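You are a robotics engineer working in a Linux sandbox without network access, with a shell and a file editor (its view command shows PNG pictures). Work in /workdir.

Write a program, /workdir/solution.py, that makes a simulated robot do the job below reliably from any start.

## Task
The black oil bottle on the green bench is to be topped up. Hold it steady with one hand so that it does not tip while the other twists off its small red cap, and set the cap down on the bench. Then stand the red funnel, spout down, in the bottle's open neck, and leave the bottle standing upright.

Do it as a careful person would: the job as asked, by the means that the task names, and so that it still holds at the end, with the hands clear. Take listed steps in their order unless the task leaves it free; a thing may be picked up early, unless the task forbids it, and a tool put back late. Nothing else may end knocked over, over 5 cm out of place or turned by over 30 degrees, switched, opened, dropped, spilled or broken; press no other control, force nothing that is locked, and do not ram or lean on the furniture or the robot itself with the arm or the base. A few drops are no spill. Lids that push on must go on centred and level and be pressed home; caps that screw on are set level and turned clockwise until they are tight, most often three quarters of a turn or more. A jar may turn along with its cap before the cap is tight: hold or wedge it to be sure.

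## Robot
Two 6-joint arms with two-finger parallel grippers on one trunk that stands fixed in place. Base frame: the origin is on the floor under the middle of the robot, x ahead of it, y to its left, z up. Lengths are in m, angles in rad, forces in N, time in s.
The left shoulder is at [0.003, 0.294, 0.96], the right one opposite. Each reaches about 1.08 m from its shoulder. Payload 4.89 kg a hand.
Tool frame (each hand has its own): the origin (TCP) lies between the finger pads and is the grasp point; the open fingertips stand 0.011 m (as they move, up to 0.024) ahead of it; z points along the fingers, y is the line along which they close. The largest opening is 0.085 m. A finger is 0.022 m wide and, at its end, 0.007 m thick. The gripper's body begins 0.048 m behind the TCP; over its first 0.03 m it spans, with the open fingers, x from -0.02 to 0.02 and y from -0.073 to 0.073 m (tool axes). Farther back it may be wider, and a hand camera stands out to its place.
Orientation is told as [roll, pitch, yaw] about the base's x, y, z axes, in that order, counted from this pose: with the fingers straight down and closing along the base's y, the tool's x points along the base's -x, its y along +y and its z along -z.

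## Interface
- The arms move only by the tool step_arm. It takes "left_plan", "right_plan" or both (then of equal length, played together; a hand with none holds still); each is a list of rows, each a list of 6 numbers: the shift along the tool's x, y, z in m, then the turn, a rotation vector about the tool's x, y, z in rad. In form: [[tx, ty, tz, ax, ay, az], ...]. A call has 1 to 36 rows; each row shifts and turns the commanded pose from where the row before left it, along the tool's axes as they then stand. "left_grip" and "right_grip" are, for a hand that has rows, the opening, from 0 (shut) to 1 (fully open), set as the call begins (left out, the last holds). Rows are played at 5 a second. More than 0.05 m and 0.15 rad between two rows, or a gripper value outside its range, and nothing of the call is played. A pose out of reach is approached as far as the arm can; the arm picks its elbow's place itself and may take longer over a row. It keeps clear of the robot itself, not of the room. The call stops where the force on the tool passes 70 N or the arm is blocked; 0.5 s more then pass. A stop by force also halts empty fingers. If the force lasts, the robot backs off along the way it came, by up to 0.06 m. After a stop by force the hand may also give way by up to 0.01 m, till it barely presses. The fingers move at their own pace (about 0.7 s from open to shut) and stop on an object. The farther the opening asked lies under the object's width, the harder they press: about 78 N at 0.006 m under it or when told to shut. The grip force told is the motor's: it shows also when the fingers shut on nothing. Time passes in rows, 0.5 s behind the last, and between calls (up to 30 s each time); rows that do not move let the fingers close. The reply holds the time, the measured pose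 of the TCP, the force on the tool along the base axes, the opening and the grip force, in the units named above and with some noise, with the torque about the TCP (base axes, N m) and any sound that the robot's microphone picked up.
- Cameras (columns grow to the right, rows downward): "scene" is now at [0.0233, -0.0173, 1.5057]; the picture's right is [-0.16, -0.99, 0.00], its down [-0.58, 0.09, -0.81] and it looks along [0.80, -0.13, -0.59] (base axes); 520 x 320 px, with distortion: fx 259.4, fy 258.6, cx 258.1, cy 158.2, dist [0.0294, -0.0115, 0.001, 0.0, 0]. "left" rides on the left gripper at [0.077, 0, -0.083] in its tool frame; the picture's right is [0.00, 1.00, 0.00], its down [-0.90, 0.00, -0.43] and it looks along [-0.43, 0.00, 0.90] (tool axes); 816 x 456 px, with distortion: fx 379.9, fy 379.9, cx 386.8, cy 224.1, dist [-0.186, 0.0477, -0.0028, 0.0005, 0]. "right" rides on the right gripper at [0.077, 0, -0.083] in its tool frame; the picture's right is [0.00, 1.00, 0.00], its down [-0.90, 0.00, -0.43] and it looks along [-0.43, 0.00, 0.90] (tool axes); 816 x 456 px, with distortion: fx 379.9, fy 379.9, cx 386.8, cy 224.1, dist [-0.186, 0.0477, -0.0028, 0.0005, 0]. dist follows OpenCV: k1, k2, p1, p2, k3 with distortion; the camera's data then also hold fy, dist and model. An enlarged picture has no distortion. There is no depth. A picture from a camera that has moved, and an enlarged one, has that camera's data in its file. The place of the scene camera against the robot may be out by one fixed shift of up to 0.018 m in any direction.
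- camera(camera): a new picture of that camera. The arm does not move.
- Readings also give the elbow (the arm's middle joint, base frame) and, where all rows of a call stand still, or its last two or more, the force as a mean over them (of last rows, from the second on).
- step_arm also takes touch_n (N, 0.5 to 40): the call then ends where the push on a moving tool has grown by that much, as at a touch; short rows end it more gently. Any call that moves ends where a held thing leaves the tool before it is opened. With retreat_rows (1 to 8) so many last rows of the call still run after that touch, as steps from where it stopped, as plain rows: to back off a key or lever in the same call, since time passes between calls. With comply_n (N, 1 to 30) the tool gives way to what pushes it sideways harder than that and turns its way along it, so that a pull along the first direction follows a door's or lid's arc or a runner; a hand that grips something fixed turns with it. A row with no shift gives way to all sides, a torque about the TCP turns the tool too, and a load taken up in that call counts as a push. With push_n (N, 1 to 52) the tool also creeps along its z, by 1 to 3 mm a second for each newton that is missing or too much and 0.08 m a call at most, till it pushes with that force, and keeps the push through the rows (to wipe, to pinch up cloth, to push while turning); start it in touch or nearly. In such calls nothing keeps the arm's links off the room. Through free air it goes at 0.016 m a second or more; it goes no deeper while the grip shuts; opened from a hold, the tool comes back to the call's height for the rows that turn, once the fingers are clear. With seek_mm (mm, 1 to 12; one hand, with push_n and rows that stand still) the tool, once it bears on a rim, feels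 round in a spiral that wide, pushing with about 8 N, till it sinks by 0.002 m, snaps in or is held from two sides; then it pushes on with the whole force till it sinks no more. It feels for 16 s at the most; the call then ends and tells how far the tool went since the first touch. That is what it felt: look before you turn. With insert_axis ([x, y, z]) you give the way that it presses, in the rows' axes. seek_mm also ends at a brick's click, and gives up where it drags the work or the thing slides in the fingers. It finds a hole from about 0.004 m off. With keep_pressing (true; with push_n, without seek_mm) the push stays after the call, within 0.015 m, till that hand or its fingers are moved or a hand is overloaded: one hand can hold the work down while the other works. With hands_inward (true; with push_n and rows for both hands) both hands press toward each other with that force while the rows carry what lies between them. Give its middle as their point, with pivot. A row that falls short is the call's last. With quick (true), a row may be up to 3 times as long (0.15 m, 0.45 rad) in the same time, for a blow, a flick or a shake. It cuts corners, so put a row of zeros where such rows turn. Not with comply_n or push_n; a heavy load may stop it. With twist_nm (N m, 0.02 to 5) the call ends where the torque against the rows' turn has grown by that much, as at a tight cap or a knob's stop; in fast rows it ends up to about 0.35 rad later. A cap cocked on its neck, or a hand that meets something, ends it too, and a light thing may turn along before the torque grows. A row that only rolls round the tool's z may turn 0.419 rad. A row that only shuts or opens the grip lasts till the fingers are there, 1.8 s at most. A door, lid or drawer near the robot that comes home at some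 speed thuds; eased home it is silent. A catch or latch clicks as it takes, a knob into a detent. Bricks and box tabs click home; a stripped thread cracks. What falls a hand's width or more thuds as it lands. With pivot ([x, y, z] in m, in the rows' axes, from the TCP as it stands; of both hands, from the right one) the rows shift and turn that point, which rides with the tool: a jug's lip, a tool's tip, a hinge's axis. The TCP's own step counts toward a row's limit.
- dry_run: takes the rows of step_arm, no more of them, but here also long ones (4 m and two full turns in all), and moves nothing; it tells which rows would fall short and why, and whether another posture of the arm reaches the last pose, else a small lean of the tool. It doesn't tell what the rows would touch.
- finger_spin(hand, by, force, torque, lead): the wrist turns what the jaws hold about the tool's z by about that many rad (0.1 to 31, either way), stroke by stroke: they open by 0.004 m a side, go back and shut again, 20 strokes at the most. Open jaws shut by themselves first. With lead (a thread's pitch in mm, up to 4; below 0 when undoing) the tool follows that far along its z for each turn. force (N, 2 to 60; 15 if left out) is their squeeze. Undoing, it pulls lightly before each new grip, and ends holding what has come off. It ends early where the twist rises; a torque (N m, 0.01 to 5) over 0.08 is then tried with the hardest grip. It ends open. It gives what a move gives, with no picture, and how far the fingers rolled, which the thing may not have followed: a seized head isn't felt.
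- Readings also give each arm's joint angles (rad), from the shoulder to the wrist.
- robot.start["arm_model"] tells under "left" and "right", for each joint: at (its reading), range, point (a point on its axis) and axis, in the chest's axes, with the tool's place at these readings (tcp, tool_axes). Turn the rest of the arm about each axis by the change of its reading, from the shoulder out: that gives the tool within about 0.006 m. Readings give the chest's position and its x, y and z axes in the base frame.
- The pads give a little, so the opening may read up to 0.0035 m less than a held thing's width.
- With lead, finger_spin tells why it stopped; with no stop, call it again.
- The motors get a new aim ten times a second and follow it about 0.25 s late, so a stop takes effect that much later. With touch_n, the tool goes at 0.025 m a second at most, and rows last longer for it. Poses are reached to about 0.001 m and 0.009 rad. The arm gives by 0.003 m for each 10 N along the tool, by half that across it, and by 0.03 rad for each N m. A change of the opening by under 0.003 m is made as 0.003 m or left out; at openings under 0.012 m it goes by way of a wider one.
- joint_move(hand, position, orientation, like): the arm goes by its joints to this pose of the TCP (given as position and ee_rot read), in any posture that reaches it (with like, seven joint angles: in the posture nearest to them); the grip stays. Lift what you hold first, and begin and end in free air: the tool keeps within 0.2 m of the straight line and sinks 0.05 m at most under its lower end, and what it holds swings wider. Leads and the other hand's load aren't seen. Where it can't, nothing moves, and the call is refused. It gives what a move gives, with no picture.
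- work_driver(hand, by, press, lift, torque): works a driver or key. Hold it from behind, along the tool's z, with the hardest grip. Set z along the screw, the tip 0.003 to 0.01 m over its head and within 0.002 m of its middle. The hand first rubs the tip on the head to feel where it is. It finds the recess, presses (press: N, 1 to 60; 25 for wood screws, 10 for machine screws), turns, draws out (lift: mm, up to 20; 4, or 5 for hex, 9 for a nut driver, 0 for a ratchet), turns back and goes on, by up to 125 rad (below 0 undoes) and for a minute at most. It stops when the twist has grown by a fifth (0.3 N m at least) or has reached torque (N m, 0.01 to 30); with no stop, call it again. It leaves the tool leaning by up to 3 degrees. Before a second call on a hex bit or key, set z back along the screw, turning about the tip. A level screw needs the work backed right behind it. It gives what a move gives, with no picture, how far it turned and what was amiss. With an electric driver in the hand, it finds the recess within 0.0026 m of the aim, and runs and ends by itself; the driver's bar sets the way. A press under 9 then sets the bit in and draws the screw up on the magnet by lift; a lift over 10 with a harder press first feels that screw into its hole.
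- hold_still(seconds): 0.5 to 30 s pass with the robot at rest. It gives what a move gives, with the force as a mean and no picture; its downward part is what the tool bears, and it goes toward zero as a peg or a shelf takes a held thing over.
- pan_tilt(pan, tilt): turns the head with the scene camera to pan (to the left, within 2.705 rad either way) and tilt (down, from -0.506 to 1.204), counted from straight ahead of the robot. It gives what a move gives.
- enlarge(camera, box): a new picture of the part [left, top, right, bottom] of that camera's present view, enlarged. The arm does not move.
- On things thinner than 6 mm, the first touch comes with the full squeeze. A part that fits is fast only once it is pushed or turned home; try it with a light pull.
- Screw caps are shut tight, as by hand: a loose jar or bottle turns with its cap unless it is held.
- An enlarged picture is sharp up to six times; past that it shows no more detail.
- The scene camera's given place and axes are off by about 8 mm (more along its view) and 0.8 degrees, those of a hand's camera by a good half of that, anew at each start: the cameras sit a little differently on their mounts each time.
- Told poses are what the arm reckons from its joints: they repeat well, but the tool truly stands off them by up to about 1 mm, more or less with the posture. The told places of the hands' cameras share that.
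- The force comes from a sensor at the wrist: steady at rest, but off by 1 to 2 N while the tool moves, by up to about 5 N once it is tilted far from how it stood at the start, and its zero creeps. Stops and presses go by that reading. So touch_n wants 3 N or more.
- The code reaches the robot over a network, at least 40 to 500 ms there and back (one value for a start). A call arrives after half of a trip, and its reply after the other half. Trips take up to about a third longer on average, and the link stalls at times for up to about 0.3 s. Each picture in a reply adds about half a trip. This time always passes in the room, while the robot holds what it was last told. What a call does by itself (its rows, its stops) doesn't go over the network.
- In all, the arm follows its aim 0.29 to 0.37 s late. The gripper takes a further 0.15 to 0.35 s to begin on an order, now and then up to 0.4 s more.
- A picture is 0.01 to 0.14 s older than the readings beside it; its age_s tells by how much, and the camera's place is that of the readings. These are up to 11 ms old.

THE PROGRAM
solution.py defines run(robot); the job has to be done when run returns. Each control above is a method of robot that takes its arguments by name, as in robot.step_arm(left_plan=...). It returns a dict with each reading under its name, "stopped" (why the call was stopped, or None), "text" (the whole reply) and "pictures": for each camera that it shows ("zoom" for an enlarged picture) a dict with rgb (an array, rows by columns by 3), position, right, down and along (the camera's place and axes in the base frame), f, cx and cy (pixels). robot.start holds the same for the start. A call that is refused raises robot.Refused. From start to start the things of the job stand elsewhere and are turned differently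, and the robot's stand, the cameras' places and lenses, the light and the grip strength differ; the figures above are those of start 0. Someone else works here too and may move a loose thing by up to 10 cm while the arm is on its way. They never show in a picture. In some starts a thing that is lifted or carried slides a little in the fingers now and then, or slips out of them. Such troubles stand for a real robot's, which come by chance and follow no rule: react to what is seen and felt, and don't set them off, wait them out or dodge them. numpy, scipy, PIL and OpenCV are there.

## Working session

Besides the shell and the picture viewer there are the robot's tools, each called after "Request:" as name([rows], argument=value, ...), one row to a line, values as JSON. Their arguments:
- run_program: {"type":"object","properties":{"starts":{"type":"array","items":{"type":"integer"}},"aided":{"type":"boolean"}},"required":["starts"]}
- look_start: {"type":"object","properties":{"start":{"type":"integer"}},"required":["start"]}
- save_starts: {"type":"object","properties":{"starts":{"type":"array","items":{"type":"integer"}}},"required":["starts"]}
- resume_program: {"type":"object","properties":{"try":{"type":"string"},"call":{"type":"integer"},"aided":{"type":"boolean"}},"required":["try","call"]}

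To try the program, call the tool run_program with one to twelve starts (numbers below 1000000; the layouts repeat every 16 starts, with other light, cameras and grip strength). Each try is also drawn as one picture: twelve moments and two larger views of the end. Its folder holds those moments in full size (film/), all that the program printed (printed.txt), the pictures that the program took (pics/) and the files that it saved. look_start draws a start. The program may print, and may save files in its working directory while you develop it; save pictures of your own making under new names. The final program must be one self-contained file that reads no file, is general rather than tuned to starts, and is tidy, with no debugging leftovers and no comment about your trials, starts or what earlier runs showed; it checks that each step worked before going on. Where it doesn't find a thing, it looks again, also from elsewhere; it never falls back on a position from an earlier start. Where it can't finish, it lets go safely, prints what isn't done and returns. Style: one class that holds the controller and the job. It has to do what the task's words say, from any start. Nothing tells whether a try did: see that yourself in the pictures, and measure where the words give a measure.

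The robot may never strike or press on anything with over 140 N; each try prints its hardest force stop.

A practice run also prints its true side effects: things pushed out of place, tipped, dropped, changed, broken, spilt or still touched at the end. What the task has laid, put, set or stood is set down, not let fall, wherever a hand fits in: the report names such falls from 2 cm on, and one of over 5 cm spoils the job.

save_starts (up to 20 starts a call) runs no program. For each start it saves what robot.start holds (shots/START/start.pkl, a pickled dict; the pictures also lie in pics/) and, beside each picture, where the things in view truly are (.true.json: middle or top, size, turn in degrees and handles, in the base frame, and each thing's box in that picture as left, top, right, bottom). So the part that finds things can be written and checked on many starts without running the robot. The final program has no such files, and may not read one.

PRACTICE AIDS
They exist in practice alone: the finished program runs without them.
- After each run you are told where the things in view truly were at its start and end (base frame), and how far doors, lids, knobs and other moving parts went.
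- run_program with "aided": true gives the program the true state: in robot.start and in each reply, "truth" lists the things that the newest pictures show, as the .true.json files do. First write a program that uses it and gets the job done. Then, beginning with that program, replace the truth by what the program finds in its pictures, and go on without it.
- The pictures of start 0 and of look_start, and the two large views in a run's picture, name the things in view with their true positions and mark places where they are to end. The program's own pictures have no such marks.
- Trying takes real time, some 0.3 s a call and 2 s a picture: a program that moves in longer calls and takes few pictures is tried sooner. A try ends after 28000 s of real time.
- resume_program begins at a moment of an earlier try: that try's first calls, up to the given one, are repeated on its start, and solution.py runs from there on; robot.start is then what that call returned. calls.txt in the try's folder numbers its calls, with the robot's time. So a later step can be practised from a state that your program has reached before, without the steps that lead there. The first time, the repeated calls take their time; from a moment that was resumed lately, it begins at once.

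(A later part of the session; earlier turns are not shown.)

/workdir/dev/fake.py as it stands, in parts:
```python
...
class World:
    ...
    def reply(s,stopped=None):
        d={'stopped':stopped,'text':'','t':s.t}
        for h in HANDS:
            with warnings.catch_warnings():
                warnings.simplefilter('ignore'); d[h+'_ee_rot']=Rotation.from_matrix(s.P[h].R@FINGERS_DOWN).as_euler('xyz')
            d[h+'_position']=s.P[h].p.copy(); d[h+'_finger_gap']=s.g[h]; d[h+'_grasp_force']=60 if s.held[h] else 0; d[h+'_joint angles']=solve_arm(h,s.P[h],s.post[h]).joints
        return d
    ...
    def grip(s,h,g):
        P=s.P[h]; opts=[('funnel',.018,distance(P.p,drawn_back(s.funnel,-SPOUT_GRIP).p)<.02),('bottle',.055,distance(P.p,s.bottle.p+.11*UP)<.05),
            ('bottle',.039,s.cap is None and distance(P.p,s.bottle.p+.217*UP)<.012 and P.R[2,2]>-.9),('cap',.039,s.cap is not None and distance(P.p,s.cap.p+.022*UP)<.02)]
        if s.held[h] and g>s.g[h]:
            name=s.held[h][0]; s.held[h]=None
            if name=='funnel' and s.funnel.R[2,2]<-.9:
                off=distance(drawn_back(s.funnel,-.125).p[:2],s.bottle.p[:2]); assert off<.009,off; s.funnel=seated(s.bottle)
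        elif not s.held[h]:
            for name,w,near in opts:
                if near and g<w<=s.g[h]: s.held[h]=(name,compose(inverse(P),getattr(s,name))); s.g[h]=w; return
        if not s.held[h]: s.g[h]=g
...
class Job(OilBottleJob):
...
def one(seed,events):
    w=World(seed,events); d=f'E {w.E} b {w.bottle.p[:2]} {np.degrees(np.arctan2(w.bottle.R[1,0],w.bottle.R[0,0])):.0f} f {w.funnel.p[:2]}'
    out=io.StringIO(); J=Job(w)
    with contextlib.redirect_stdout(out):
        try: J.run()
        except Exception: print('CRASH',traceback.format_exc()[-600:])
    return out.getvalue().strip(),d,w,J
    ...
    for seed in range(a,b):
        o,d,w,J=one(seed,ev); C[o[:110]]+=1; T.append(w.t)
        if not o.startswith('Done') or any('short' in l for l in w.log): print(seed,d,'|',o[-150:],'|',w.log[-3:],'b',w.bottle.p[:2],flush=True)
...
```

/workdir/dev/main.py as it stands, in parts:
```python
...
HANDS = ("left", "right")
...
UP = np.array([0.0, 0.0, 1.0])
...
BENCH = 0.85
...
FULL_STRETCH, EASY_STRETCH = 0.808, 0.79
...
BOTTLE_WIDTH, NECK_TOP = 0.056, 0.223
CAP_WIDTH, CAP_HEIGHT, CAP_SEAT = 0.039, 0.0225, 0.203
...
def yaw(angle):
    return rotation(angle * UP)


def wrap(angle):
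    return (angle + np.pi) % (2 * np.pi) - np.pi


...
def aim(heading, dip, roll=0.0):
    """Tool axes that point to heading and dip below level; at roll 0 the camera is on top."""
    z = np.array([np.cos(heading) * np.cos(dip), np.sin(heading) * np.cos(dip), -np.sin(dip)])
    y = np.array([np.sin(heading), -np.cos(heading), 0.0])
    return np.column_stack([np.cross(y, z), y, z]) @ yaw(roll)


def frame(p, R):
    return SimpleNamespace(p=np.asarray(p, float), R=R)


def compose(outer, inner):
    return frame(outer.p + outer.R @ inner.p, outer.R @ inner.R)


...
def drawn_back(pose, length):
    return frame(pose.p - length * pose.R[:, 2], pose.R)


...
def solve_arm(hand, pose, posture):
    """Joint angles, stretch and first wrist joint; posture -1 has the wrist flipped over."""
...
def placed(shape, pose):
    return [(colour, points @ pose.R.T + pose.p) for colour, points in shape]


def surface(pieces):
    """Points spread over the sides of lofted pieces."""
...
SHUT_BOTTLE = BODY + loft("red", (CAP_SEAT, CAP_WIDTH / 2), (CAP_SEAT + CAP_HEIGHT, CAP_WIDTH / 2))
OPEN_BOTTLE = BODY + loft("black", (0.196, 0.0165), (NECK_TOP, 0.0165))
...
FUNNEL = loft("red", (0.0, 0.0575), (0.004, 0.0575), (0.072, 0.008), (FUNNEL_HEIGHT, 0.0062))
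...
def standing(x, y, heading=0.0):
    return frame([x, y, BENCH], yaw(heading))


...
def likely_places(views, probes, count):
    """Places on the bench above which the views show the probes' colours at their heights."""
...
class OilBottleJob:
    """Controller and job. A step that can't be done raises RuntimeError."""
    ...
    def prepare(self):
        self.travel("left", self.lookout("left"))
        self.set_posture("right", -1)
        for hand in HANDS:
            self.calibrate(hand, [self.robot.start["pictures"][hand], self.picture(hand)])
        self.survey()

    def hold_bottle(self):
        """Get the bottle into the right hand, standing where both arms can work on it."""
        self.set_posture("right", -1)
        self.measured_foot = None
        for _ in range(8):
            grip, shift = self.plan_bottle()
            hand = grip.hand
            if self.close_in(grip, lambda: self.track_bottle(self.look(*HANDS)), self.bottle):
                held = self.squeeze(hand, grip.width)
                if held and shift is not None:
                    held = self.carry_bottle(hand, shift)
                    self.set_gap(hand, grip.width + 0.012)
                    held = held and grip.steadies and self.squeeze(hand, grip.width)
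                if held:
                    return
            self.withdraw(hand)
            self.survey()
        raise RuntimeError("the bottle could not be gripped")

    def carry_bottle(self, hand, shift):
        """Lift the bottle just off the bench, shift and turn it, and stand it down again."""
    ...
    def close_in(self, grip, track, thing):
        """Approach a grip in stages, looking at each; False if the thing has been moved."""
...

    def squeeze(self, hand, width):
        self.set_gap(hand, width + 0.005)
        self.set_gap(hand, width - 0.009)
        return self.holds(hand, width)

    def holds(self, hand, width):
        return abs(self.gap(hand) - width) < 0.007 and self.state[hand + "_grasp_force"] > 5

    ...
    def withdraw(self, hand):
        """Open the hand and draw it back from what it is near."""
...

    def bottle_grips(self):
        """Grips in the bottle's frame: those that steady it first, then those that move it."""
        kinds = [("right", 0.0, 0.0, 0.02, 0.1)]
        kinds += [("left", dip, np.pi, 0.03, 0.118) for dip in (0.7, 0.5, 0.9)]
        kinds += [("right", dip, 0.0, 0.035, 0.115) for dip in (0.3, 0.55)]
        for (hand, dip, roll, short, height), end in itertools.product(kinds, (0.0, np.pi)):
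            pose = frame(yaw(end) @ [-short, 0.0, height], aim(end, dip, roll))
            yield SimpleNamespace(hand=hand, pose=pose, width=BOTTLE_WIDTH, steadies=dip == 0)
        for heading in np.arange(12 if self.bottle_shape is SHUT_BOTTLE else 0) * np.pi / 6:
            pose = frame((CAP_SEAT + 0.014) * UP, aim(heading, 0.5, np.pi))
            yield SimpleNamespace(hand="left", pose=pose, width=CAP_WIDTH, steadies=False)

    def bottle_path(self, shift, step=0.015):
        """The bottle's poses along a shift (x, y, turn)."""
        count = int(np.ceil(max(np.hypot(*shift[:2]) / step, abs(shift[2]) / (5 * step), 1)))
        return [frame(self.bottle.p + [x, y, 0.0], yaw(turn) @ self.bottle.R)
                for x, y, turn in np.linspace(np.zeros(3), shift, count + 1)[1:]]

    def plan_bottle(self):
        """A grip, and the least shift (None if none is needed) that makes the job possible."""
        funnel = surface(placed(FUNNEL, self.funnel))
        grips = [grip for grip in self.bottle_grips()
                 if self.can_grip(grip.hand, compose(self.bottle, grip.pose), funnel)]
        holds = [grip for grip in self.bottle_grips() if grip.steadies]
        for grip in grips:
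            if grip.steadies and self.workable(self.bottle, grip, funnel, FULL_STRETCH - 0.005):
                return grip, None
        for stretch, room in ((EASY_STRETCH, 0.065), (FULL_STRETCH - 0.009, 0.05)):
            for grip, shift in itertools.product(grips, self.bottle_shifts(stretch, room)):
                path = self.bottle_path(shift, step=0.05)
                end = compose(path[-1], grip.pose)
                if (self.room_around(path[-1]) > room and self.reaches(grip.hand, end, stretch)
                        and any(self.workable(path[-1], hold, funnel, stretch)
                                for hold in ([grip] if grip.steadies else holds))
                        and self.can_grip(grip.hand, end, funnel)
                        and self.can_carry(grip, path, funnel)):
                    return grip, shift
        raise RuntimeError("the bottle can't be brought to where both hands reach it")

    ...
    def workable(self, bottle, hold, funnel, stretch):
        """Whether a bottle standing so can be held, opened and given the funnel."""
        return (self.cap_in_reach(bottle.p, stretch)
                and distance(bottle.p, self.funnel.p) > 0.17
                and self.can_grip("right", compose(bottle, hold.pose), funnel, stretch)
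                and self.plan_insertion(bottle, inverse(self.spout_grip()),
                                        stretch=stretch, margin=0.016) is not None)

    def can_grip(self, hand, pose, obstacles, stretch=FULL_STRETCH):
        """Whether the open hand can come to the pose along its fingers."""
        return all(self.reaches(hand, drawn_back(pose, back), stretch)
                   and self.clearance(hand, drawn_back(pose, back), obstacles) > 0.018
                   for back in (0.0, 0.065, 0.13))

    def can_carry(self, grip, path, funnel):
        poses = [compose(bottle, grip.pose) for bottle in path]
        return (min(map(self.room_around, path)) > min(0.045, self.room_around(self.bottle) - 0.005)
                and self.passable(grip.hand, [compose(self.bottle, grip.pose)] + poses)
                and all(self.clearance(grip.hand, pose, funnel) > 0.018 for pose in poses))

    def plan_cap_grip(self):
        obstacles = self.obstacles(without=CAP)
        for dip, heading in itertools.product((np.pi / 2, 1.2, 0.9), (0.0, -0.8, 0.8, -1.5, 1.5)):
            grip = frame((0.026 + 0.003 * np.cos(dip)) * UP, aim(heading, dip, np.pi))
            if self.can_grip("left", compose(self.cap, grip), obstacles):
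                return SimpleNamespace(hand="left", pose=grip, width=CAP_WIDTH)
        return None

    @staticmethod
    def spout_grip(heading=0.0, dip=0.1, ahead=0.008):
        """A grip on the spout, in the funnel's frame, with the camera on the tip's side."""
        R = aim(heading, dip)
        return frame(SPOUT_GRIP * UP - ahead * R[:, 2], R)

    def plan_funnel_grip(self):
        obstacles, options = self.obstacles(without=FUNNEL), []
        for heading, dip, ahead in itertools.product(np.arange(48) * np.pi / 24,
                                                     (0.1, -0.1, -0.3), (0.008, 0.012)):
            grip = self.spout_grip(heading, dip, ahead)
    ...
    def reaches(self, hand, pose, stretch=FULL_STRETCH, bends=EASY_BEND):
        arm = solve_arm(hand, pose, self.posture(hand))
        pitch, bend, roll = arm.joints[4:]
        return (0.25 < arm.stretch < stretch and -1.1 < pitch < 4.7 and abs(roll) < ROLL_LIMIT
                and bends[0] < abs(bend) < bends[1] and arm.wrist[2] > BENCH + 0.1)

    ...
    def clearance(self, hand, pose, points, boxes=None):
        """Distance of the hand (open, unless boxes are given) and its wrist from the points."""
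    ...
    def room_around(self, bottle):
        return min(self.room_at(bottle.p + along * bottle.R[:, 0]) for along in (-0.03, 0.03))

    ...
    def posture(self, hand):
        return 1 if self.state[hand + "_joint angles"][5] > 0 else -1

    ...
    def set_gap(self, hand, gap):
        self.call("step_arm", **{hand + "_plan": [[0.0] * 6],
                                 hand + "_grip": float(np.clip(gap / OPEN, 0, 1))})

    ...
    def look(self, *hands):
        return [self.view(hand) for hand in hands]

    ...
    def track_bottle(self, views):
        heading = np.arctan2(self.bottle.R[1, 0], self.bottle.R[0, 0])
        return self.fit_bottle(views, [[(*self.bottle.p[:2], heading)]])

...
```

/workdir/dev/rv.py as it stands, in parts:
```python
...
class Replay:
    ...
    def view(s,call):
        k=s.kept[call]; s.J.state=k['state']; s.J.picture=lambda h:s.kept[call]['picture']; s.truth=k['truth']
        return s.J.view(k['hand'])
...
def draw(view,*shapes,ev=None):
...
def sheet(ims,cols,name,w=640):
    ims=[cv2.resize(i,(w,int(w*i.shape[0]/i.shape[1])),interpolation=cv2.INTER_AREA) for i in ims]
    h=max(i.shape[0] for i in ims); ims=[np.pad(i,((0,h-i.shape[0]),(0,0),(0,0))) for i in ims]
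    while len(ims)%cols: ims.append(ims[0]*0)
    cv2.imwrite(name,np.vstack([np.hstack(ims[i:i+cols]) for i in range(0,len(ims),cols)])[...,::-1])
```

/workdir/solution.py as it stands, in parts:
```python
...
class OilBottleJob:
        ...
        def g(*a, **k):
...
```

View /workdir/runs/035_start131/film.png

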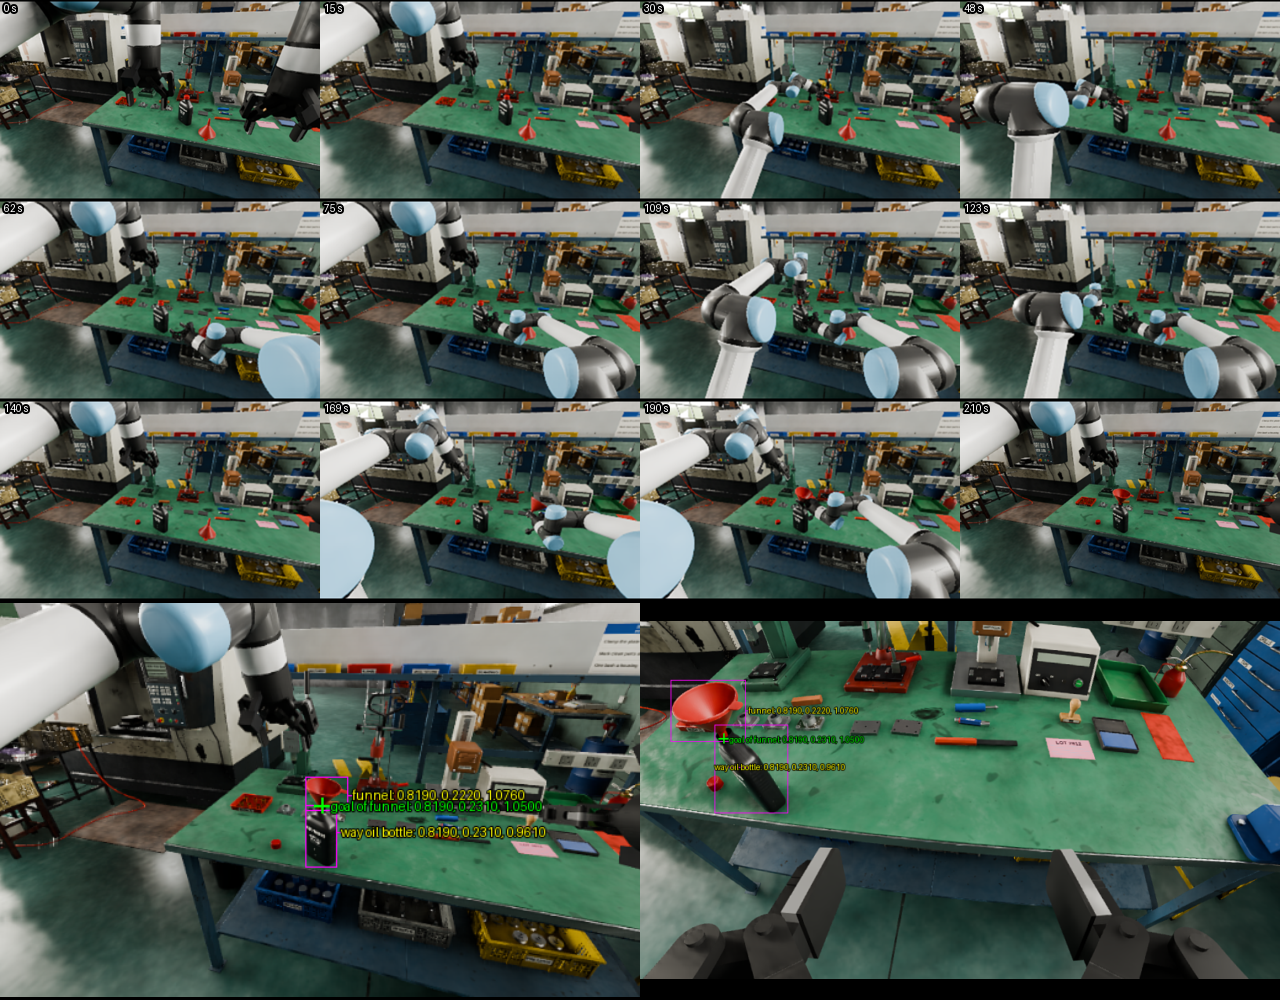

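```bash
cd /workdir && for d in 034_start120 034_start115; do echo == $d; grep -E "plan_bottle|carry_bottle|step_arm|SHORT|find_bottle|centre_on" runs/$d/log.txt | head -22 | cut -c1-190; done
```

```text
== 034_start120
 11   13.6    find_bottle -> [0.827 0.    0.85 ] c=0.60/0.61
 11   13.6   plan_bottle -> (right [-0.02  0.    0.1 ] hd 0 dip -0, (0.000, 0.220, 0.000))
 23   30.6   . step_arm right grip 61 [ 0.814 -0.018  0.95 ] gap 0.0611 0.1 F [1.5, -0.3, -0.5]  
 24   32.8   . step_arm right grip 47 [ 0.814 -0.019  0.95 ] gap 0.0549 65.5 F [-0.9, -1.6, 2.0]  
 24   32.8   carry_bottle right (0.000, 0.220, 0.000)
 27   40.5     . step_arm right  [0.814 0.201 0.95 ] gap 0.0549 65.5 F [2.4, 0.3, -4.0] stopped in row 5 (right hand): the force on the tool changed by as much as was asked 
 27   40.5    follow -> SHORT right by [ 0.5 -0.3  3.9] rot 0.00
 27   40.5   carry_bottle -> True
 28   42.4   . step_arm right grip 68 [0.814 0.201 0.95 ] gap 0.0684 0.1 F [1.5, -0.8, -0.6]  
 29   43.9   . step_arm right grip 61 [0.814 0.201 0.95 ] gap 0.0611 0.1 F [1.5, -0.8, -0.7]  
 30   46.2   . step_arm right grip 47 [0.814 0.201 0.95 ] gap 0.0549 65.9 F [-0.5, -1.4, 1.9]  
 33   49.0   centre_on_cap -> [0.823 0.221 0.85 ] 
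 34   52.0    . step_arm left  [0.824 0.221 1.074] gap 0.0853 0.0 F [-0.2, -0.5, 0.3]  
 35   52.0   centre_on_cap -> [0.824 0.221 0.85 ] 
 36   53.6    . step_arm left  [0.824 0.222 1.074] gap 0.0853 0.1 F [-0.5, -0.2, 0.6]  
 38   82.1    . step_arm left  [0.824 0.221 1.118] gap 0.0387 67.5 F [-0.4, -0.2, -0.4]  
 41   89.9     . step_arm left  [0.884 0.4   0.873] gap 0.0387 67.1 F [0.4, -0.8, 1.4] stopped in row 14 (left hand): the force on the tool changed by as much as was asked 
 41   89.9    follow -> SHORT left by [-0.1 -0.3 20.8] rot 0.00
 42   92.1    . step_arm left grip 47 [0.884 0.4   0.873] gap 0.0463 0.0 F [0.2, -0.8, 0.6]  
 43   93.8    . step_arm left grip 85 [0.884 0.4   0.873] gap 0.0853 0.0 F [-0.1, -0.7, 0.6]  
 45   97.7   . step_arm right grip 85 [0.814 0.201 0.95 ] gap 0.0853 0.1 F [1.7, -0.8, -1.1]  
 53  110.1    find_bottle -> [0.826 0.222 0.85 ] c=0.60/0.61
== 034_start115
 11   12.2    find_bottle -> [0.951 0.068 0.85 ] c=0.66/0.70
 11   12.2   plan_bottle -> (left [-0.03   0.     0.118] hd 0 dip 52, (-0.130, 0.100, 0.000))
 23   25.9   . step_arm left grip 61 [0.929 0.049 0.968] gap 0.0612 0.1 F [1.1, -0.6, 0.5]  
 24   27.1   . step_arm left grip 47 [0.929 0.048 0.968] gap 0.0552 43.8 F [2.0, -2.3, 3.1]  
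 24   27.1   carry_bottle left (-0.130, 0.100, 0.000)
 27   33.6     . step_arm left  [0.8   0.147 0.968] gap 0.0552 43.4 F [1.4, -1.0, -4.9] stopped in row 6 (left hand): the force on the tool changed by as much as was asked 
 27   33.6    follow -> SHORT left by [-0.2  0.3  3.7] rot 0.01
 27   33.6   carry_bottle -> True
 28   34.9   . step_arm left grip 68 [0.8   0.147 0.968] gap 0.068 0.2 F [1.3, -0.9, 0.0]  
 29   36.4   . step_arm left grip 85 [0.8   0.147 0.968] gap 0.0853 0.1 F [1.2, -0.9, 0.1]  
 34   41.2    find_bottle -> [0.823 0.168 0.85 ] c=0.69/0.71
 34   41.2   plan_bottle -> (right [-0.02  0.    0.1 ] hd 0 dip -0, None)
 46   52.6   . step_arm right grip 61 [0.805 0.152 0.95 ] gap 0.0612 0.0 F [1.1, 6.9, 2.2]  
 47   54.1   . step_arm right grip 47 [0.806 0.152 0.95 ] gap 0.0552 54.6 F [0.5, 6.2, 2.0]  
 50   56.6   centre_on_cap -> [0.82 0.17 0.85] 
 51   59.1    . step_arm left  [0.821 0.17  1.075] gap 0.0853 0.1 F [-0.2, -0.1, 0.5]  
 52   59.1   centre_on_cap -> [0.82  0.169 0.85 ] 
 53   60.2    . step_arm left  [0.821 0.169 1.074] gap 0.0853 0.0 F [0.0, 0.1, 0.2]  
 55   87.3    . step_arm left  [0.821 0.17  1.117] gap 0.0396 56.9 F [0.3, 0.1, -0.5]  
 58   94.2     . step_arm left  [0.86  0.35  0.873] gap 0.0396 56.6 F [-0.1, -0.2, 1.0] stopped in row 14 (left hand): the force on the tool changed by as much as was asked 
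 58   94.2    follow -> SHORT left by [-0.5  0.1 20.1] rot 0.00
 59   95.3    . step_arm left grip 48 [0.86  0.35  0.873] gap 0.048 0.1 F [0.0, -0.2, 0.5]  
```

```bash
cd /workdir; grep -l "plan_bottle -> (left \[0. *0. *0.217" runs/*/log.txt; cat > dev/x5.py <<'E'

# experiment: same shift, by the cap or by the body (chosen from the network-independent start pose of the head)
def run(robot):
    J = OilBottleJob(robot); J.prepare()
    b = J.bottle; heading = np.arctan2(b.R[1, 0], b.R[0, 0])
    funnel = surface(placed(FUNNEL, J.funnel))
    grips = [g for g in J.bottle_grips() if J.can_grip(g.hand, compose(b, g.pose), funnel)]
    grips = [g for g in grips if (g.width == CAP_WIDTH) == BY_CAP]
    shift = (-0.06, 0.10, 0.0)
    grip = next(g for g in grips if J.can_carry(g, J.bottle_path(shift, 0.05), funnel))
    assert J.close_in(grip, lambda: J.track_bottle(J.look(*HANDS)), J.bottle)
    print('by cap' if BY_CAP else 'by body', J.squeeze(grip.hand, grip.width), J.carry_bottle(grip.hand, shift))
    J.set_gap(grip.hand, grip.width + 0.012); J.withdraw(grip.hand)
E
(cat dev/main.py; echo "BY_CAP = True"; cat dev/x5.py) > solution.py
```

```text
runs/035_start131/log.txt
```

Request:
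run_program(starts=[0,12], aided=true)

```text
start 0: the program ran to its end; ended at 53 s after 30 calls; force stops 0; side effects: way oil bottle was pushed out of place; picture: runs/036_start0/film.png
truly, at the start (base frame, m): way oil bottle middle [0.859, 0.113, 0.961], turned -140.0 degrees; funnel middle [0.856, -0.252, 0.912], turned 109.0 degrees
truly, at the end (base frame, m): way oil bottle middle [0.799, 0.213, 0.961], turned -140.0 degrees; funnel middle [0.856, -0.252, 0.912], turned 109.0 degrees; lid middle [0.799, 0.213, 1.065], turned -140.0 degrees; washed pump housing middle [1.05, 0.35, 0.865], turned -91.0 degrees; milled pump housing middle [1.05, 0.23, 0.865], turned -87.0 degrees; washed pump housing middle [1.05, 0.47, 0.865], turned -95.0 degrees; drilled adapter plate middle [0.991, 0.08, 0.855], turned -87.0 degrees
truly, parts that move: tapping slide slides from 0 (shut) to 63 (open) mm: 0 at the start, 0 to 0 on the way, 0 at the end
by cap True True

start 12: the program ran to its end; ended at 36 s after 30 calls; force stops 0; side effects: way oil bottle was pushed out of place; picture: runs/036_start12/film.png
truly, at the start (base frame, m): way oil bottle middle [0.868, 0.068, 0.961], turned 170.0 degrees; funnel middle [0.822, -0.076, 0.912], turned -52.0 degrees
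truly, at the end (base frame, m): way oil bottle middle [0.808, 0.168, 0.961], turned 170.0 degrees; funnel middle [0.822, -0.076, 0.912], turned -52.0 degrees; lid middle [0.808, 0.168, 1.065], turned 170.0 degrees; milled pump housing middle [1.0, 0.23, 0.865], turned -87.0 degrees; drilled adapter plate middle [0.99, 0.016, 0.855], turned -87.0 degrees; washed pump housing middle [1.0, 0.35, 0.865], turned -91.0 degrees
truly, parts that move: tapping slide slides from 0 (shut) to 63 (open) mm: 0 at the start, 0 to 0 on the way, 0 at the end; tapping crank turns from 0 (shut) to 360 (open) degrees: 0 at the start, 0 to 0 on the way, 0 at the end; tapping fixture clamp arm turns from 0 (shut) to 85 (open) degrees: 85 at the start, 85 to 85 on the way, 85 at the end; tapping fixture toggle clamp turns from 0 (shut) to 85 (open) degrees: 85 at the start, 85 to 85 on the way, 85 at the end
by cap True True
```

```bash
cd /workdir && (cat dev/main.py; echo "BY_CAP = False"; cat dev/x5.py) > solution.py
```

```text
(no output)
```

Request:
run_program(starts=[0,12], aided=true)

```text
start 0: the program ran to its end; ended at 53 s after 30 calls; force stops 0; side effects: none; picture: runs/037_start0/film.png
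truly, at the start (base frame, m): way oil bottle middle [0.859, 0.113, 0.961], turned -140.0 degrees; funnel middle [0.856, -0.252, 0.912], turned 109.0 degrees
truly, at the end (base frame, m): way oil bottle middle [0.801, 0.217, 0.961], turned -135.0 degrees; funnel middle [0.856, -0.252, 0.912], turned 109.0 degrees; lid middle [0.801, 0.217, 1.065], turned -135.0 degrees; drilled adapter plate middle [0.991, 0.08, 0.855], turned -87.0 degrees; burred adapter plate middle [1.001, -0.04, 0.855], turned -94.0 degrees; milled pump housing middle [1.05, 0.23, 0.865], turned -87.0 degrees; washed pump housing middle [1.05, 0.35, 0.865], turned -91.0 degrees
by body True True

start 12: the program ran to its end; ended at 36 s after 30 calls; force stops 0; side effects: none; picture: runs/037_start12/film.png
truly, at the start (base frame, m): way oil bottle middle [0.868, 0.068, 0.961], turned 170.0 degrees; funnel middle [0.822, -0.076, 0.912], turned -52.0 degrees
truly, at the end (base frame, m): way oil bottle middle [0.807, 0.168, 0.961], turned 170.0 degrees; funnel middle [0.822, -0.076, 0.912], turned -52.0 degrees; lid middle [0.807, 0.168, 1.065], turned 170.0 degrees; milled pump housing middle [1.0, 0.23, 0.865], turned -87.0 degrees; washed pump housing middle [1.0, 0.35, 0.865], turned -91.0 degrees; drilled adapter plate middle [0.99, 0.016, 0.855], turned -87.0 degrees
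truly, parts that move: tapping fixture clamp arm turns from 0 (shut) to 85 (open) degrees: 85 at the start, 85 to 85 on the way, 85 at the end; tapping fixture toggle clamp turns from 0 (shut) to 85 (open) degrees: 85 at the start, 85 to 85 on the way, 85 at the end; tapping slide slides from 0 (shut) to 63 (open) mm: 0 at the start, 0 to 0 on the way, 0 at the end
by body True True
```

```bash
cd /workdir && cat dev/main.py dev/wrap.py > solution.py
```

```text
(no output)
```

```bash
cd /workdir; cat > dev/t10.py <<'E'
# which body grips are available over a wide spread of placements
import sys; sys.path.insert(0,'dev')
from fake import *
def avail(J,kinds,skews,funnel,backs=(0,.065,.13),stretch=FULL_STRETCH):
    out=[]
    for (hand,dip,roll,short,height),end,skew in itertools.product(kinds,(0,np.pi),skews):
        pose=compose(J.bottle,frame(yaw(end)@[-short,0,height],aim(end+skew,dip,roll)))
        if all(J.reaches(hand,drawn_back(pose,b),stretch) and J.clearance(hand,drawn_back(pose,b),funnel)>.018 for b in backs): out.append((hand,dip,skew))
    return out
K0=[("right",0,0,.02,.1)]+[("left",d,np.pi,.03,.118) for d in (.7,.5,.9)]+[("right",d,0,.035,.115) for d in (.3,.55)]
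K1=K0+[("left",.35,np.pi,.035,.125)]
K2=K1+[("right",.8,0,.035,.118)]
C=collections.Counter(); far=np.array([[9.,9,9]]); bad=[]
for seed in range(1500):
    w=World(seed,[]); w.post['right']=-1; w.start=w.reply(); J=Job(w); J.bottle=w.bottle; f=surface(placed(FUNNEL,w.funnel))
    r={'base':avail(J,K0,[0],f)}
    if r['base']: continue
    r['K1']=avail(J,K1,[0],f); r['K2']=avail(J,K2,[0],f); r['skew']=avail(J,K0,[-.25,.25],f); r['skew.35']=avail(J,K0,[-.35,.35],f); r['nofunnel']=avail(J,K0,[0],far); r['skew+nofunnel']=avail(J,K0,[0,-.25,.25],far)
    for k,v in r.items(): C[k]+=not v
    if not r['skew']: bad.append((*w.bottle.p[:2].round(2),round(np.degrees(np.arctan2(w.bottle.R[1,0],w.bottle.R[0,0]))%180),bool(r['nofunnel'])))
print('without any grip, of 1500:',dict(C)); print(bad)
w=World(0,[]); w.post['right']=-1; w.start=w.reply(); J=Job(w); f=surface(placed(FUNNEL,standing(.852,-.094)))
for x in (.945,.95,.956,.962):
  for h in (38,45,52):
    J.bottle=standing(x,.069,np.radians(h)); print(x,h,avail(J,K0,[0],f),avail(J,K0,[-.25,.25],f))
E
python3 dev/t10.py
```

```text
without any grip, of 1500: {'base': 44, 'K1': 44, 'K2': 44, 'skew': 3, 'skew.35': 0, 'nofunnel': 34, 'skew+nofunnel': 3}
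[(np.float64(0.94), np.float64(0.29), 81, False), (np.float64(0.92), np.float64(0.17), 75, False), (np.float64(0.95), np.float64(0.36), 87, False)]
0.945 38 [('left', 0.9, 0)] [('right', 0, -0.25), ('left', 0.7, -0.25), ('left', 0.9, -0.25), ('right', 0.3, -0.25)]
0.945 45 [] [('left', 0.9, -0.25)]
0.945 52 [] [('left', 0.9, -0.25)]
0.95 38 [('left', 0.9, 0)] [('right', 0, -0.25), ('left', 0.7, -0.25), ('left', 0.9, -0.25), ('right', 0.3, -0.25)]
0.95 45 [] [('left', 0.9, -0.25)]
0.95 52 [] [('left', 0.9, -0.25)]
0.956 38 [('left', 0.9, 0)] [('right', 0, -0.25), ('left', 0.7, -0.25), ('left', 0.9, -0.25), ('right', 0.3, -0.25)]
0.956 45 [] [('left', 0.9, -0.25)]
0.956 52 [] [('left', 0.9, -0.25)]
0.962 38 [('left', 0.9, 0)] [('left', 0.7, -0.25), ('left', 0.9, -0.25), ('right', 0.3, -0.25)]
0.962 45 [] [('left', 0.9, -0.25)]
0.962 52 [] []
```

```bash
cd /workdir && cat > /tmp/b.py <<'E'
import sys; sys.path.insert(0,'dev')
from fake import *
w=World(0,[]); w.post['right']=-1; w.start=w.reply(); J=Job(w); f=surface(placed(FUNNEL,standing(.852,-.094)))
J.bottle=standing(.951,.069,np.radians(45))
for hand,dip,roll,short,height in [("left",d,np.pi,.03,.118) for d in (.5,.7,.9,1.0)]+[("right",0,0,.02,.1)]+[("right",d,0,.035,.115) for d in (.3,.55,.75)]:
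  for skew in (0,-.3):
    pose=compose(J.bottle,frame([-short,0,height],aim(skew,dip,roll)))
    o=[]
    for b in (0,.13):
        a=solve_arm(hand,drawn_back(pose,b),J.posture(hand)); o.append(f"st {a.stretch:.3f} q {np.round(a.joints[4:],2)} cl {J.clearance(hand,drawn_back(pose,b),f):.3f}")
    print(hand,dip,skew,' | '.join(o))
E
python3 /tmp/b.py
```

```text
left 0.5 0 st 0.795 q [2.22 2.56 0.98] cl 0.016 | st 0.789 q [1.97 2.61 1.2 ] cl 0.050
left 0.5 -0.3 st 0.752 q [2.75 2.35 0.57] cl 0.038 | st 0.707 q [2.69 2.43 0.69] cl 0.051
left 0.7 0 st 0.801 q [1.99 2.38 1.07] cl 0.018 | st 0.805 q [1.73 2.41 1.22] cl 0.077
left 0.7 -0.3 st 0.758 q [2.47 2.21 0.68] cl 0.053 | st 0.729 q [2.36 2.27 0.79] cl 0.074
left 0.9 0 st 0.813 q [1.75 2.19 1.11] cl 0.027 | st 0.827 q [1.45 2.21 1.21] cl 0.101
left 0.9 -0.3 st 0.775 q [2.18 2.07 0.75] cl 0.060 | st 0.763 q [2.04 2.1  0.83] cl 0.095
left 1.0 0 st 0.820 q [1.58 2.09 1.11] cl 0.034 | st 0.839 q [1.4  2.11 1.19] cl 0.113
left 1.0 -0.3 st 0.786 q [2.04 1.99 0.77] cl 0.063 | st 0.784 q [1.87 2.01 0.83] cl 0.106
right 0 0 st 0.762 q [ 0.27 -1.02  0.  ] cl 0.000 | st 0.642 q [ 0.56 -0.91  0.  ] cl 0.000
right 0 -0.3 st 0.749 q [ 0.31 -1.41  0.  ] cl 0.020 | st 0.617 q [ 0.6  -1.37  0.  ] cl 0.013
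right 0.3 0 st 0.805 q [-0.38 -1.04 -0.18] cl 0.000 | st 0.705 q [-0.12 -0.95 -0.23] cl 0.017
right 0.3 -0.3 st 0.789 q [-0.25 -1.41 -0.05] cl 0.030 | st 0.677 q [ 0.   -1.38 -0.06] cl 0.027
right 0.55 0 st 0.861 q [-0.87 -1.12 -0.3 ] cl 0.026 | st 0.784 q [-0.71 -1.05 -0.36] cl 0.054
right 0.55 -0.3 st 0.846 q [-0.81 -1.43 -0.09] cl 0.038 | st 0.760 q [-0.55 -1.41 -0.1 ] cl 0.054
right 0.75 0 st 0.909 q [-1.09 -1.2  -0.37] cl 0.049 | st 0.853 q [-1.23 -1.15 -0.43] cl 0.078
right 0.75 -0.3 st 0.897 q [-1.03 -1.45 -0.11] cl 0.052 | st 0.835 q [-1.17 -1.44 -0.12] cl 0.074
```

```bash
cd /workdir && python3 - <<'E'
s=open('dev/main.py').read()
def rep(a,b):
    global s
    assert s.count(a)==1,(s.count(a),a)
    s=s.replace(a,b)
rep('''        """Grips in the bottle's frame: those that steady it first, then those that move it."""
''','''        """Grips on the body, in the bottle's frame; skewed ones turn it into line as they shut."""
''')
rep('''        for (hand, dip, roll, short, height), end in itertools.product(kinds, (0.0, np.pi)):
            pose = frame(yaw(end) @ [-short, 0.0, height], aim(end, dip, roll))
            yield SimpleNamespace(hand=hand, pose=pose, width=BOTTLE_WIDTH, steadies=dip == 0)
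        for heading in np.arange(12 if self.bottle_shape is SHUT_BOTTLE else 0) * np.pi / 6:
            pose = frame((CAP_SEAT + 0.014) * UP, aim(heading, 0.5, np.pi))
            yield SimpleNamespace(hand="left", pose=pose, width=CAP_WIDTH, steadies=False)
''','''        for skew, kind, end in itertools.product((0.0, -0.33, 0.33), kinds, (0.0, np.pi)):
            hand, dip, roll, short, height = kind
            pose = frame(yaw(end) @ [-short, 0.0, height], aim(end + skew, dip, roll))
            yield SimpleNamespace(hand=hand, pose=pose, skew=skew, steadies=dip == skew == 0)
''')
rep('''    def bottle_grips(self):
''','''    @staticmethod
    def bottle_grips():
''')
rep('''                end = compose(path[-1], grip.pose)
                if (self.room_around(path[-1]) > room and self.reaches(grip.hand, end, stretch)
                        and any(self.workable(path[-1], hold, funnel, stretch)
''','''                end = compose(path[-1], grip.pose)
                bottle = frame(path[-1].p, yaw(grip.skew) @ path[-1].R)
                if (self.room_around(bottle) > room and self.reaches(grip.hand, end, stretch)
                        and any(self.workable(bottle, hold, funnel, stretch)
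''')
rep('''                held = self.squeeze(hand, grip.width)
                if held and shift is not None:
                    held = self.carry_bottle(hand, shift)
                    self.set_gap(hand, grip.width + 0.012)
                    held = held and grip.steadies and self.squeeze(hand, grip.width)
''','''                held = self.squeeze_bottle(hand)
                if held and shift is not None:
                    held = self.carry_bottle(hand, shift)
                    self.set_gap(hand, BOTTLE_WIDTH + 0.012)
                    held = held and grip.steadies and self.squeeze_bottle(hand)
''')
rep('''    def squeeze(self, hand, width):
        self.set_gap(hand, width + 0.005)
        self.set_gap(hand, width - 0.009)
        return self.holds(hand, width)
''','''    def squeeze_bottle(self, hand):
        self.set_gap(hand, BOTTLE_WIDTH + 0.005)
        self.set_gap(hand, BOTTLE_WIDTH - 0.009)
        return self.holds(hand, BOTTLE_WIDTH)
''')
open('dev/main.py','w').write(s)
s=open('dev/fake.py').read()
rep("""                if near and g<w<=s.g[h]: s.held""","""                if near and g<w<=s.g[h] and w==.055:
                    d=wrap(2*(np.arctan2(P.R[0,1],-P.R[1,1])-np.arctan2(s.bottle.R[1,0],s.bottle.R[0,0])))/2
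                    if abs(d)>.1: s.log.append(f'skew {d:.2f}'); s.skewed=True
                    c=P.p*[1,1,0]+[0,0,BENCH]; s.bottle=frame(c+yaw(d)@(s.bottle.p-c),yaw(d)@s.bottle.R)
                if near and g<w<=s.g[h]: s.held""")
rep("C[o[:110]]+=1;","C[o[:110]]+=1; C['skewed']+=hasattr(w,'skewed');")
open('dev/fake.py','w').write(s)
E
awk 'length > 100 {print FNR": "length}' dev/main.py
cat > /tmp/c.py <<'E'
import sys; sys.path.insert(0,'dev')
from fake import *
import fake
todo=[]
for seed in range(1500):
    w=World(seed,[]); w.post['right']=-1; w.start=w.reply(); J=Job(w); J.bottle=w.bottle; f=surface(placed(FUNNEL,w.funnel))
    if not any(J.can_grip(g.hand,compose(J.bottle,g.pose),f) for g in J.bottle_grips() if g.skew==0): todo.append(seed)
C=collections.Counter()
for seed in todo[int(sys.argv[1])::2]:
    t=time.time(); o,d,w,J=one(seed,[]); C[o[:100]]+=1
    if not o.startswith('Done') or time.time()-t>15: print(seed,d,o[-100:],w.log,round(time.time()-t),flush=True)
print(C)
E
(python3 /tmp/c.py 0 > /tmp/f1.txt & python3 /tmp/c.py 1 > /tmp/f2.txt; wait); cat /tmp/f1.txt /tmp/f2.txt | cut -c1-300
```

```text
Counter({'Done: the cap is on the bench and the funnel stands in the upright bottle.': 22})
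Counter({'Done: the cap is on the bench and the funnel stands in the upright bottle.': 22})
```

```bash
cd /workdir && grep -E "find_bottle|track_bottle|plan_bottle|close_in ->|centre_on" runs/034_start116/log.txt | cut -c1-150 | head -18; echo; tail -12 runs/034_start120/log.txt | cut -c1-150; echo; grep -A16 "insert_funnel \[" runs/034_start112/log.txt | head -20 | cut -c1-170; echo; grep -E "find_bottle|plan_bottle" runs/034_start117/log.txt | head -6 | cut -c1-150
```

```text
 11   12.6    find_bottle -> [0.819 0.345 0.85 ] c=0.64/0.77
 11   12.6   plan_bottle -> (left [-0.03   0.     0.118] hd 0 dip 40, (-0.070, -0.040, -0.440))
 15   20.4    track_bottle -> [0.812 0.34  0.85 ] c=0.71/0.84
 18   22.1    track_bottle -> [0.812 0.336 0.85 ] c=0.67/0.81
 21   23.8    track_bottle -> [0.815 0.346 0.85 ] c=0.74/0.79
 21   23.8   close_in -> False
 26   30.7    find_bottle -> [0.818 0.345 0.85 ] c=0.65/0.77
 26   30.7   plan_bottle -> (left [ 0.03  -0.     0.118] hd 180 dip 40, (-0.070, -0.040, -0.440))
 30   37.7    track_bottle -> [0.812 0.339 0.85 ] c=0.71/0.85
 33   39.6    track_bottle -> [0.812 0.336 0.85 ] c=0.66/0.81
 36   41.3    track_bottle -> [0.815 0.346 0.85 ] c=0.76/0.80
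 36   41.3   close_in -> False
 41   48.2    find_bottle -> [0.818 0.345 0.85 ] c=0.64/0.77
 41   48.2   plan_bottle -> (left [-0.03   0.     0.118] hd 0 dip 40, (-0.070, -0.040, -0.440))
 45   55.0    track_bottle -> [0.812 0.341 0.85 ] c=0.71/0.84
 48   56.7    track_bottle -> [0.813 0.34  0.85 ] c=0.69/0.81
 51   58.4    track_bottle -> [0.815 0.345 0.85 ] c=0.71/0.77
 52   60.0   close_in -> True

 85  160.1    . step_arm right grip 75 [0.815 0.222 1.088] gap 0.0757 0.1 F [0.3, -0.4, -0.9]  
 86  161.5    . step_arm right grip 85 [0.815 0.222 1.088] gap 0.0853 0.2 F [0.5, -0.4, -0.8]  
 86  161.5   insert_funnel -> True
 87  163.7   survey
 89  170.5    travel -> True right [ 0.488 -0.246  1.294] hd 6 dip 27 q [ 0.08 -0.24  0.    1.51 -0.78 -1.55 -0.01]
 91  174.8    travel -> True left [0.552 0.24  1.351] hd -6 dip 68 q [ 0.09 -0.09  0.    1.25  1.54  1.56 -0.01]
 93  174.8    find_bottle -> None
 95  178.4    travel -> True right [ 0.538 -0.416  1.244] hd 6 dip 27 q [-0.6  -0.24  0.    1.65 -0.76 -0.96 -0.37]
 97  180.6    travel -> True left [0.602 0.41  1.301] hd -6 dip 68 q [-0.3  -0.09  0.    1.38  1.63  1.43 -0.37]
 99  180.6    find_bottle -> [0.825 0.221 0.85 ] c=0.68/0.68
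 99  180.6    find_funnel -> [0.818 0.23  1.139] c=0.88/0.98
 99  180.6  END 

 69  112.3   insert_funnel [0.794 0.126 1.087] hd 80 dip -6 ..
 71  116.3    travel -> True right [0.78  0.047 1.119] hd 80 dip -6 q [ 0.14  0.75  0.    1.03  0.53 -0.33 -2.83]
 72  116.3     track_bottle -> [0.794 0.133 0.85 ] c=0.64/0.67
 72  116.3    track_insertion -> True tip [ 18.461   0.    -43.46 ] [0.788 0.091 1.187] c=0.00/0.00
 72  116.3   insert_funnel -> False
 72  116.3   put_down right
 72  116.3    plan_put_down -> [ 0.852 -0.217  0.939] hd 0 dip 6
 74  120.6    travel -> True right [ 0.852 -0.217  1.02 ] hd 0 dip 6 q [ 0.12  0.57  0.    1.46  0.36 -1.69 -2.41]
 76  125.9    travel -> True right [ 0.852 -0.217  0.984] hd 0 dip 6 q [ 0.12  0.61  0.    1.49  0.44 -1.69  0.01]
 77  127.7     . step_arm right  [ 0.853 -0.216  0.97 ] gap 0.0131 57.1 F [1.2, -0.6, 1.6] stopped in row 6 (right hand): the force on the tool changed by as much as was 
 77  127.7    follow -> SHORT right by [ 1.2    0.405 50.6  ] rot 0.01
 78  129.3    . step_arm right grip 21 [ 0.853 -0.216  0.97 ] gap 0.0212 0.1 F [0.8, -1.0, 0.8]  
 79  131.2    . step_arm right grip 85 [ 0.853 -0.216  0.97 ] gap 0.0849 0.0 F [0.8, -0.9, 0.8]  
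 79  131.2   put_down -> True
 79  131.2   survey
 81  134.2    travel -> True right [ 0.488 -0.246  1.294] hd 6 dip 27 q [ 0.09 -0.24  0.    1.5  -0.78 -1.57 -0.  ]
 83  135.7    travel -> True left [0.552 0.24  1.351] hd -6 dip 68 q [ 0.09 -0.08  0.    1.25  1.54  1.57 -0.01]
--
101  156.9   insert_funnel [0.794 0.126 1.087] hd 80 dip -6 ..
103  160.5    travel -> True right [0.78  0.047 1.119] hd 80 dip -6 q [ 0.14  0.75  0.    1.03  0.55 -0.32 -2.82]

 11   12.8    find_bottle -> [0.853 0.303 0.85 ] c=0.55/0.58
 11   12.8   plan_bottle -> (left [-0.03   0.     0.118] hd 0 dip 40, (-0.040, -0.040, 1.100))
 34   43.2    find_bottle -> [0.816 0.269 0.85 ] c=0.63/0.67
 34   43.2   plan_bottle -> (right [ 0.02 -0.    0.1 ] hd 180 dip -0, (-0.020, -0.020, 0.000))
 76  128.3    find_bottle -> [0.798 0.247 0.85 ] c=0.63/0.65
116  180.5    find_bottle -> [0.798 0.247 0.85 ] c=0.60/0.62
```

```bash
cd /workdir && cat > /tmp/a.py <<'E'
import sys; sys.path.insert(0,'dev')
from rv import *
ims=[]
R=Replay('034_start116')
for calls in ((17,18),(20,21)):
    vs=[R.view(c) for c in calls]
    t=R.J.bottle=standing(.808,.342,np.radians(95))
    b=R.J.track_bottle(vs); print(b.p,np.degrees(np.arctan2(b.R[1,0],b.R[0,0])))
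    for v in vs: ims.append(draw(v,placed(SHUT_BOTTLE,t),placed(SHUT_BOTTLE,b)))
    ims.append(draw(vs[0],placed(SHUT_BOTTLE,t),placed(SHUT_BOTTLE,b),ev='black'))
R=Replay('034_start120'); vs=[R.view(c) for c in (92,93)]; R.J.bottle_shape=OPEN_BOTTLE
t=R.J.bottle=standing(.824,.221,np.radians(66)); print(list(likely_places(vs,[("black", 0.02), ("black", 0.13), ("black", 0.16), ("black", 0.18),('black',.205)],8)))
b=R.J.track_bottle(vs); print(b and (b.p,b.contrast,b.cover))
for v in vs: ims.append(draw(v,placed(OPEN_BOTTLE,t)))
ims.append(draw(vs[1],placed(OPEN_BOTTLE,t),ev='black'))
sheet(ims,3,'/tmp/s.png',600)
E
python3 /tmp/a.py
```

```text
[0.812 0.336 0.85 ] 98.32594945737085
[0.815 0.346 0.85 ] 106.63101015356696
[(np.float64(1.1850000000000005), np.float64(0.7950000000000015)), (np.float64(0.6000000000000001), np.float64(0.1450000000000008)), (np.float64(1.1550000000000007), np.float64(0.6900000000000013)), (np.float64(0.8100000000000003), np.float64(0.21500000000000086)), (np.float64(0.6250000000000001), np.float64(0.22000000000000086)), (np.float64(1.0850000000000004), np.float64(0.6900000000000013)), (np.float64(1.2500000000000007), np.float64(0.6950000000000014)), (np.float64(1.2550000000000008), np.float64(0.7950000000000015))]
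(array([0.829, 0.223, 0.85 ]), np.float64(0.5716497819041647), np.float64(0.5762009637893534))
```

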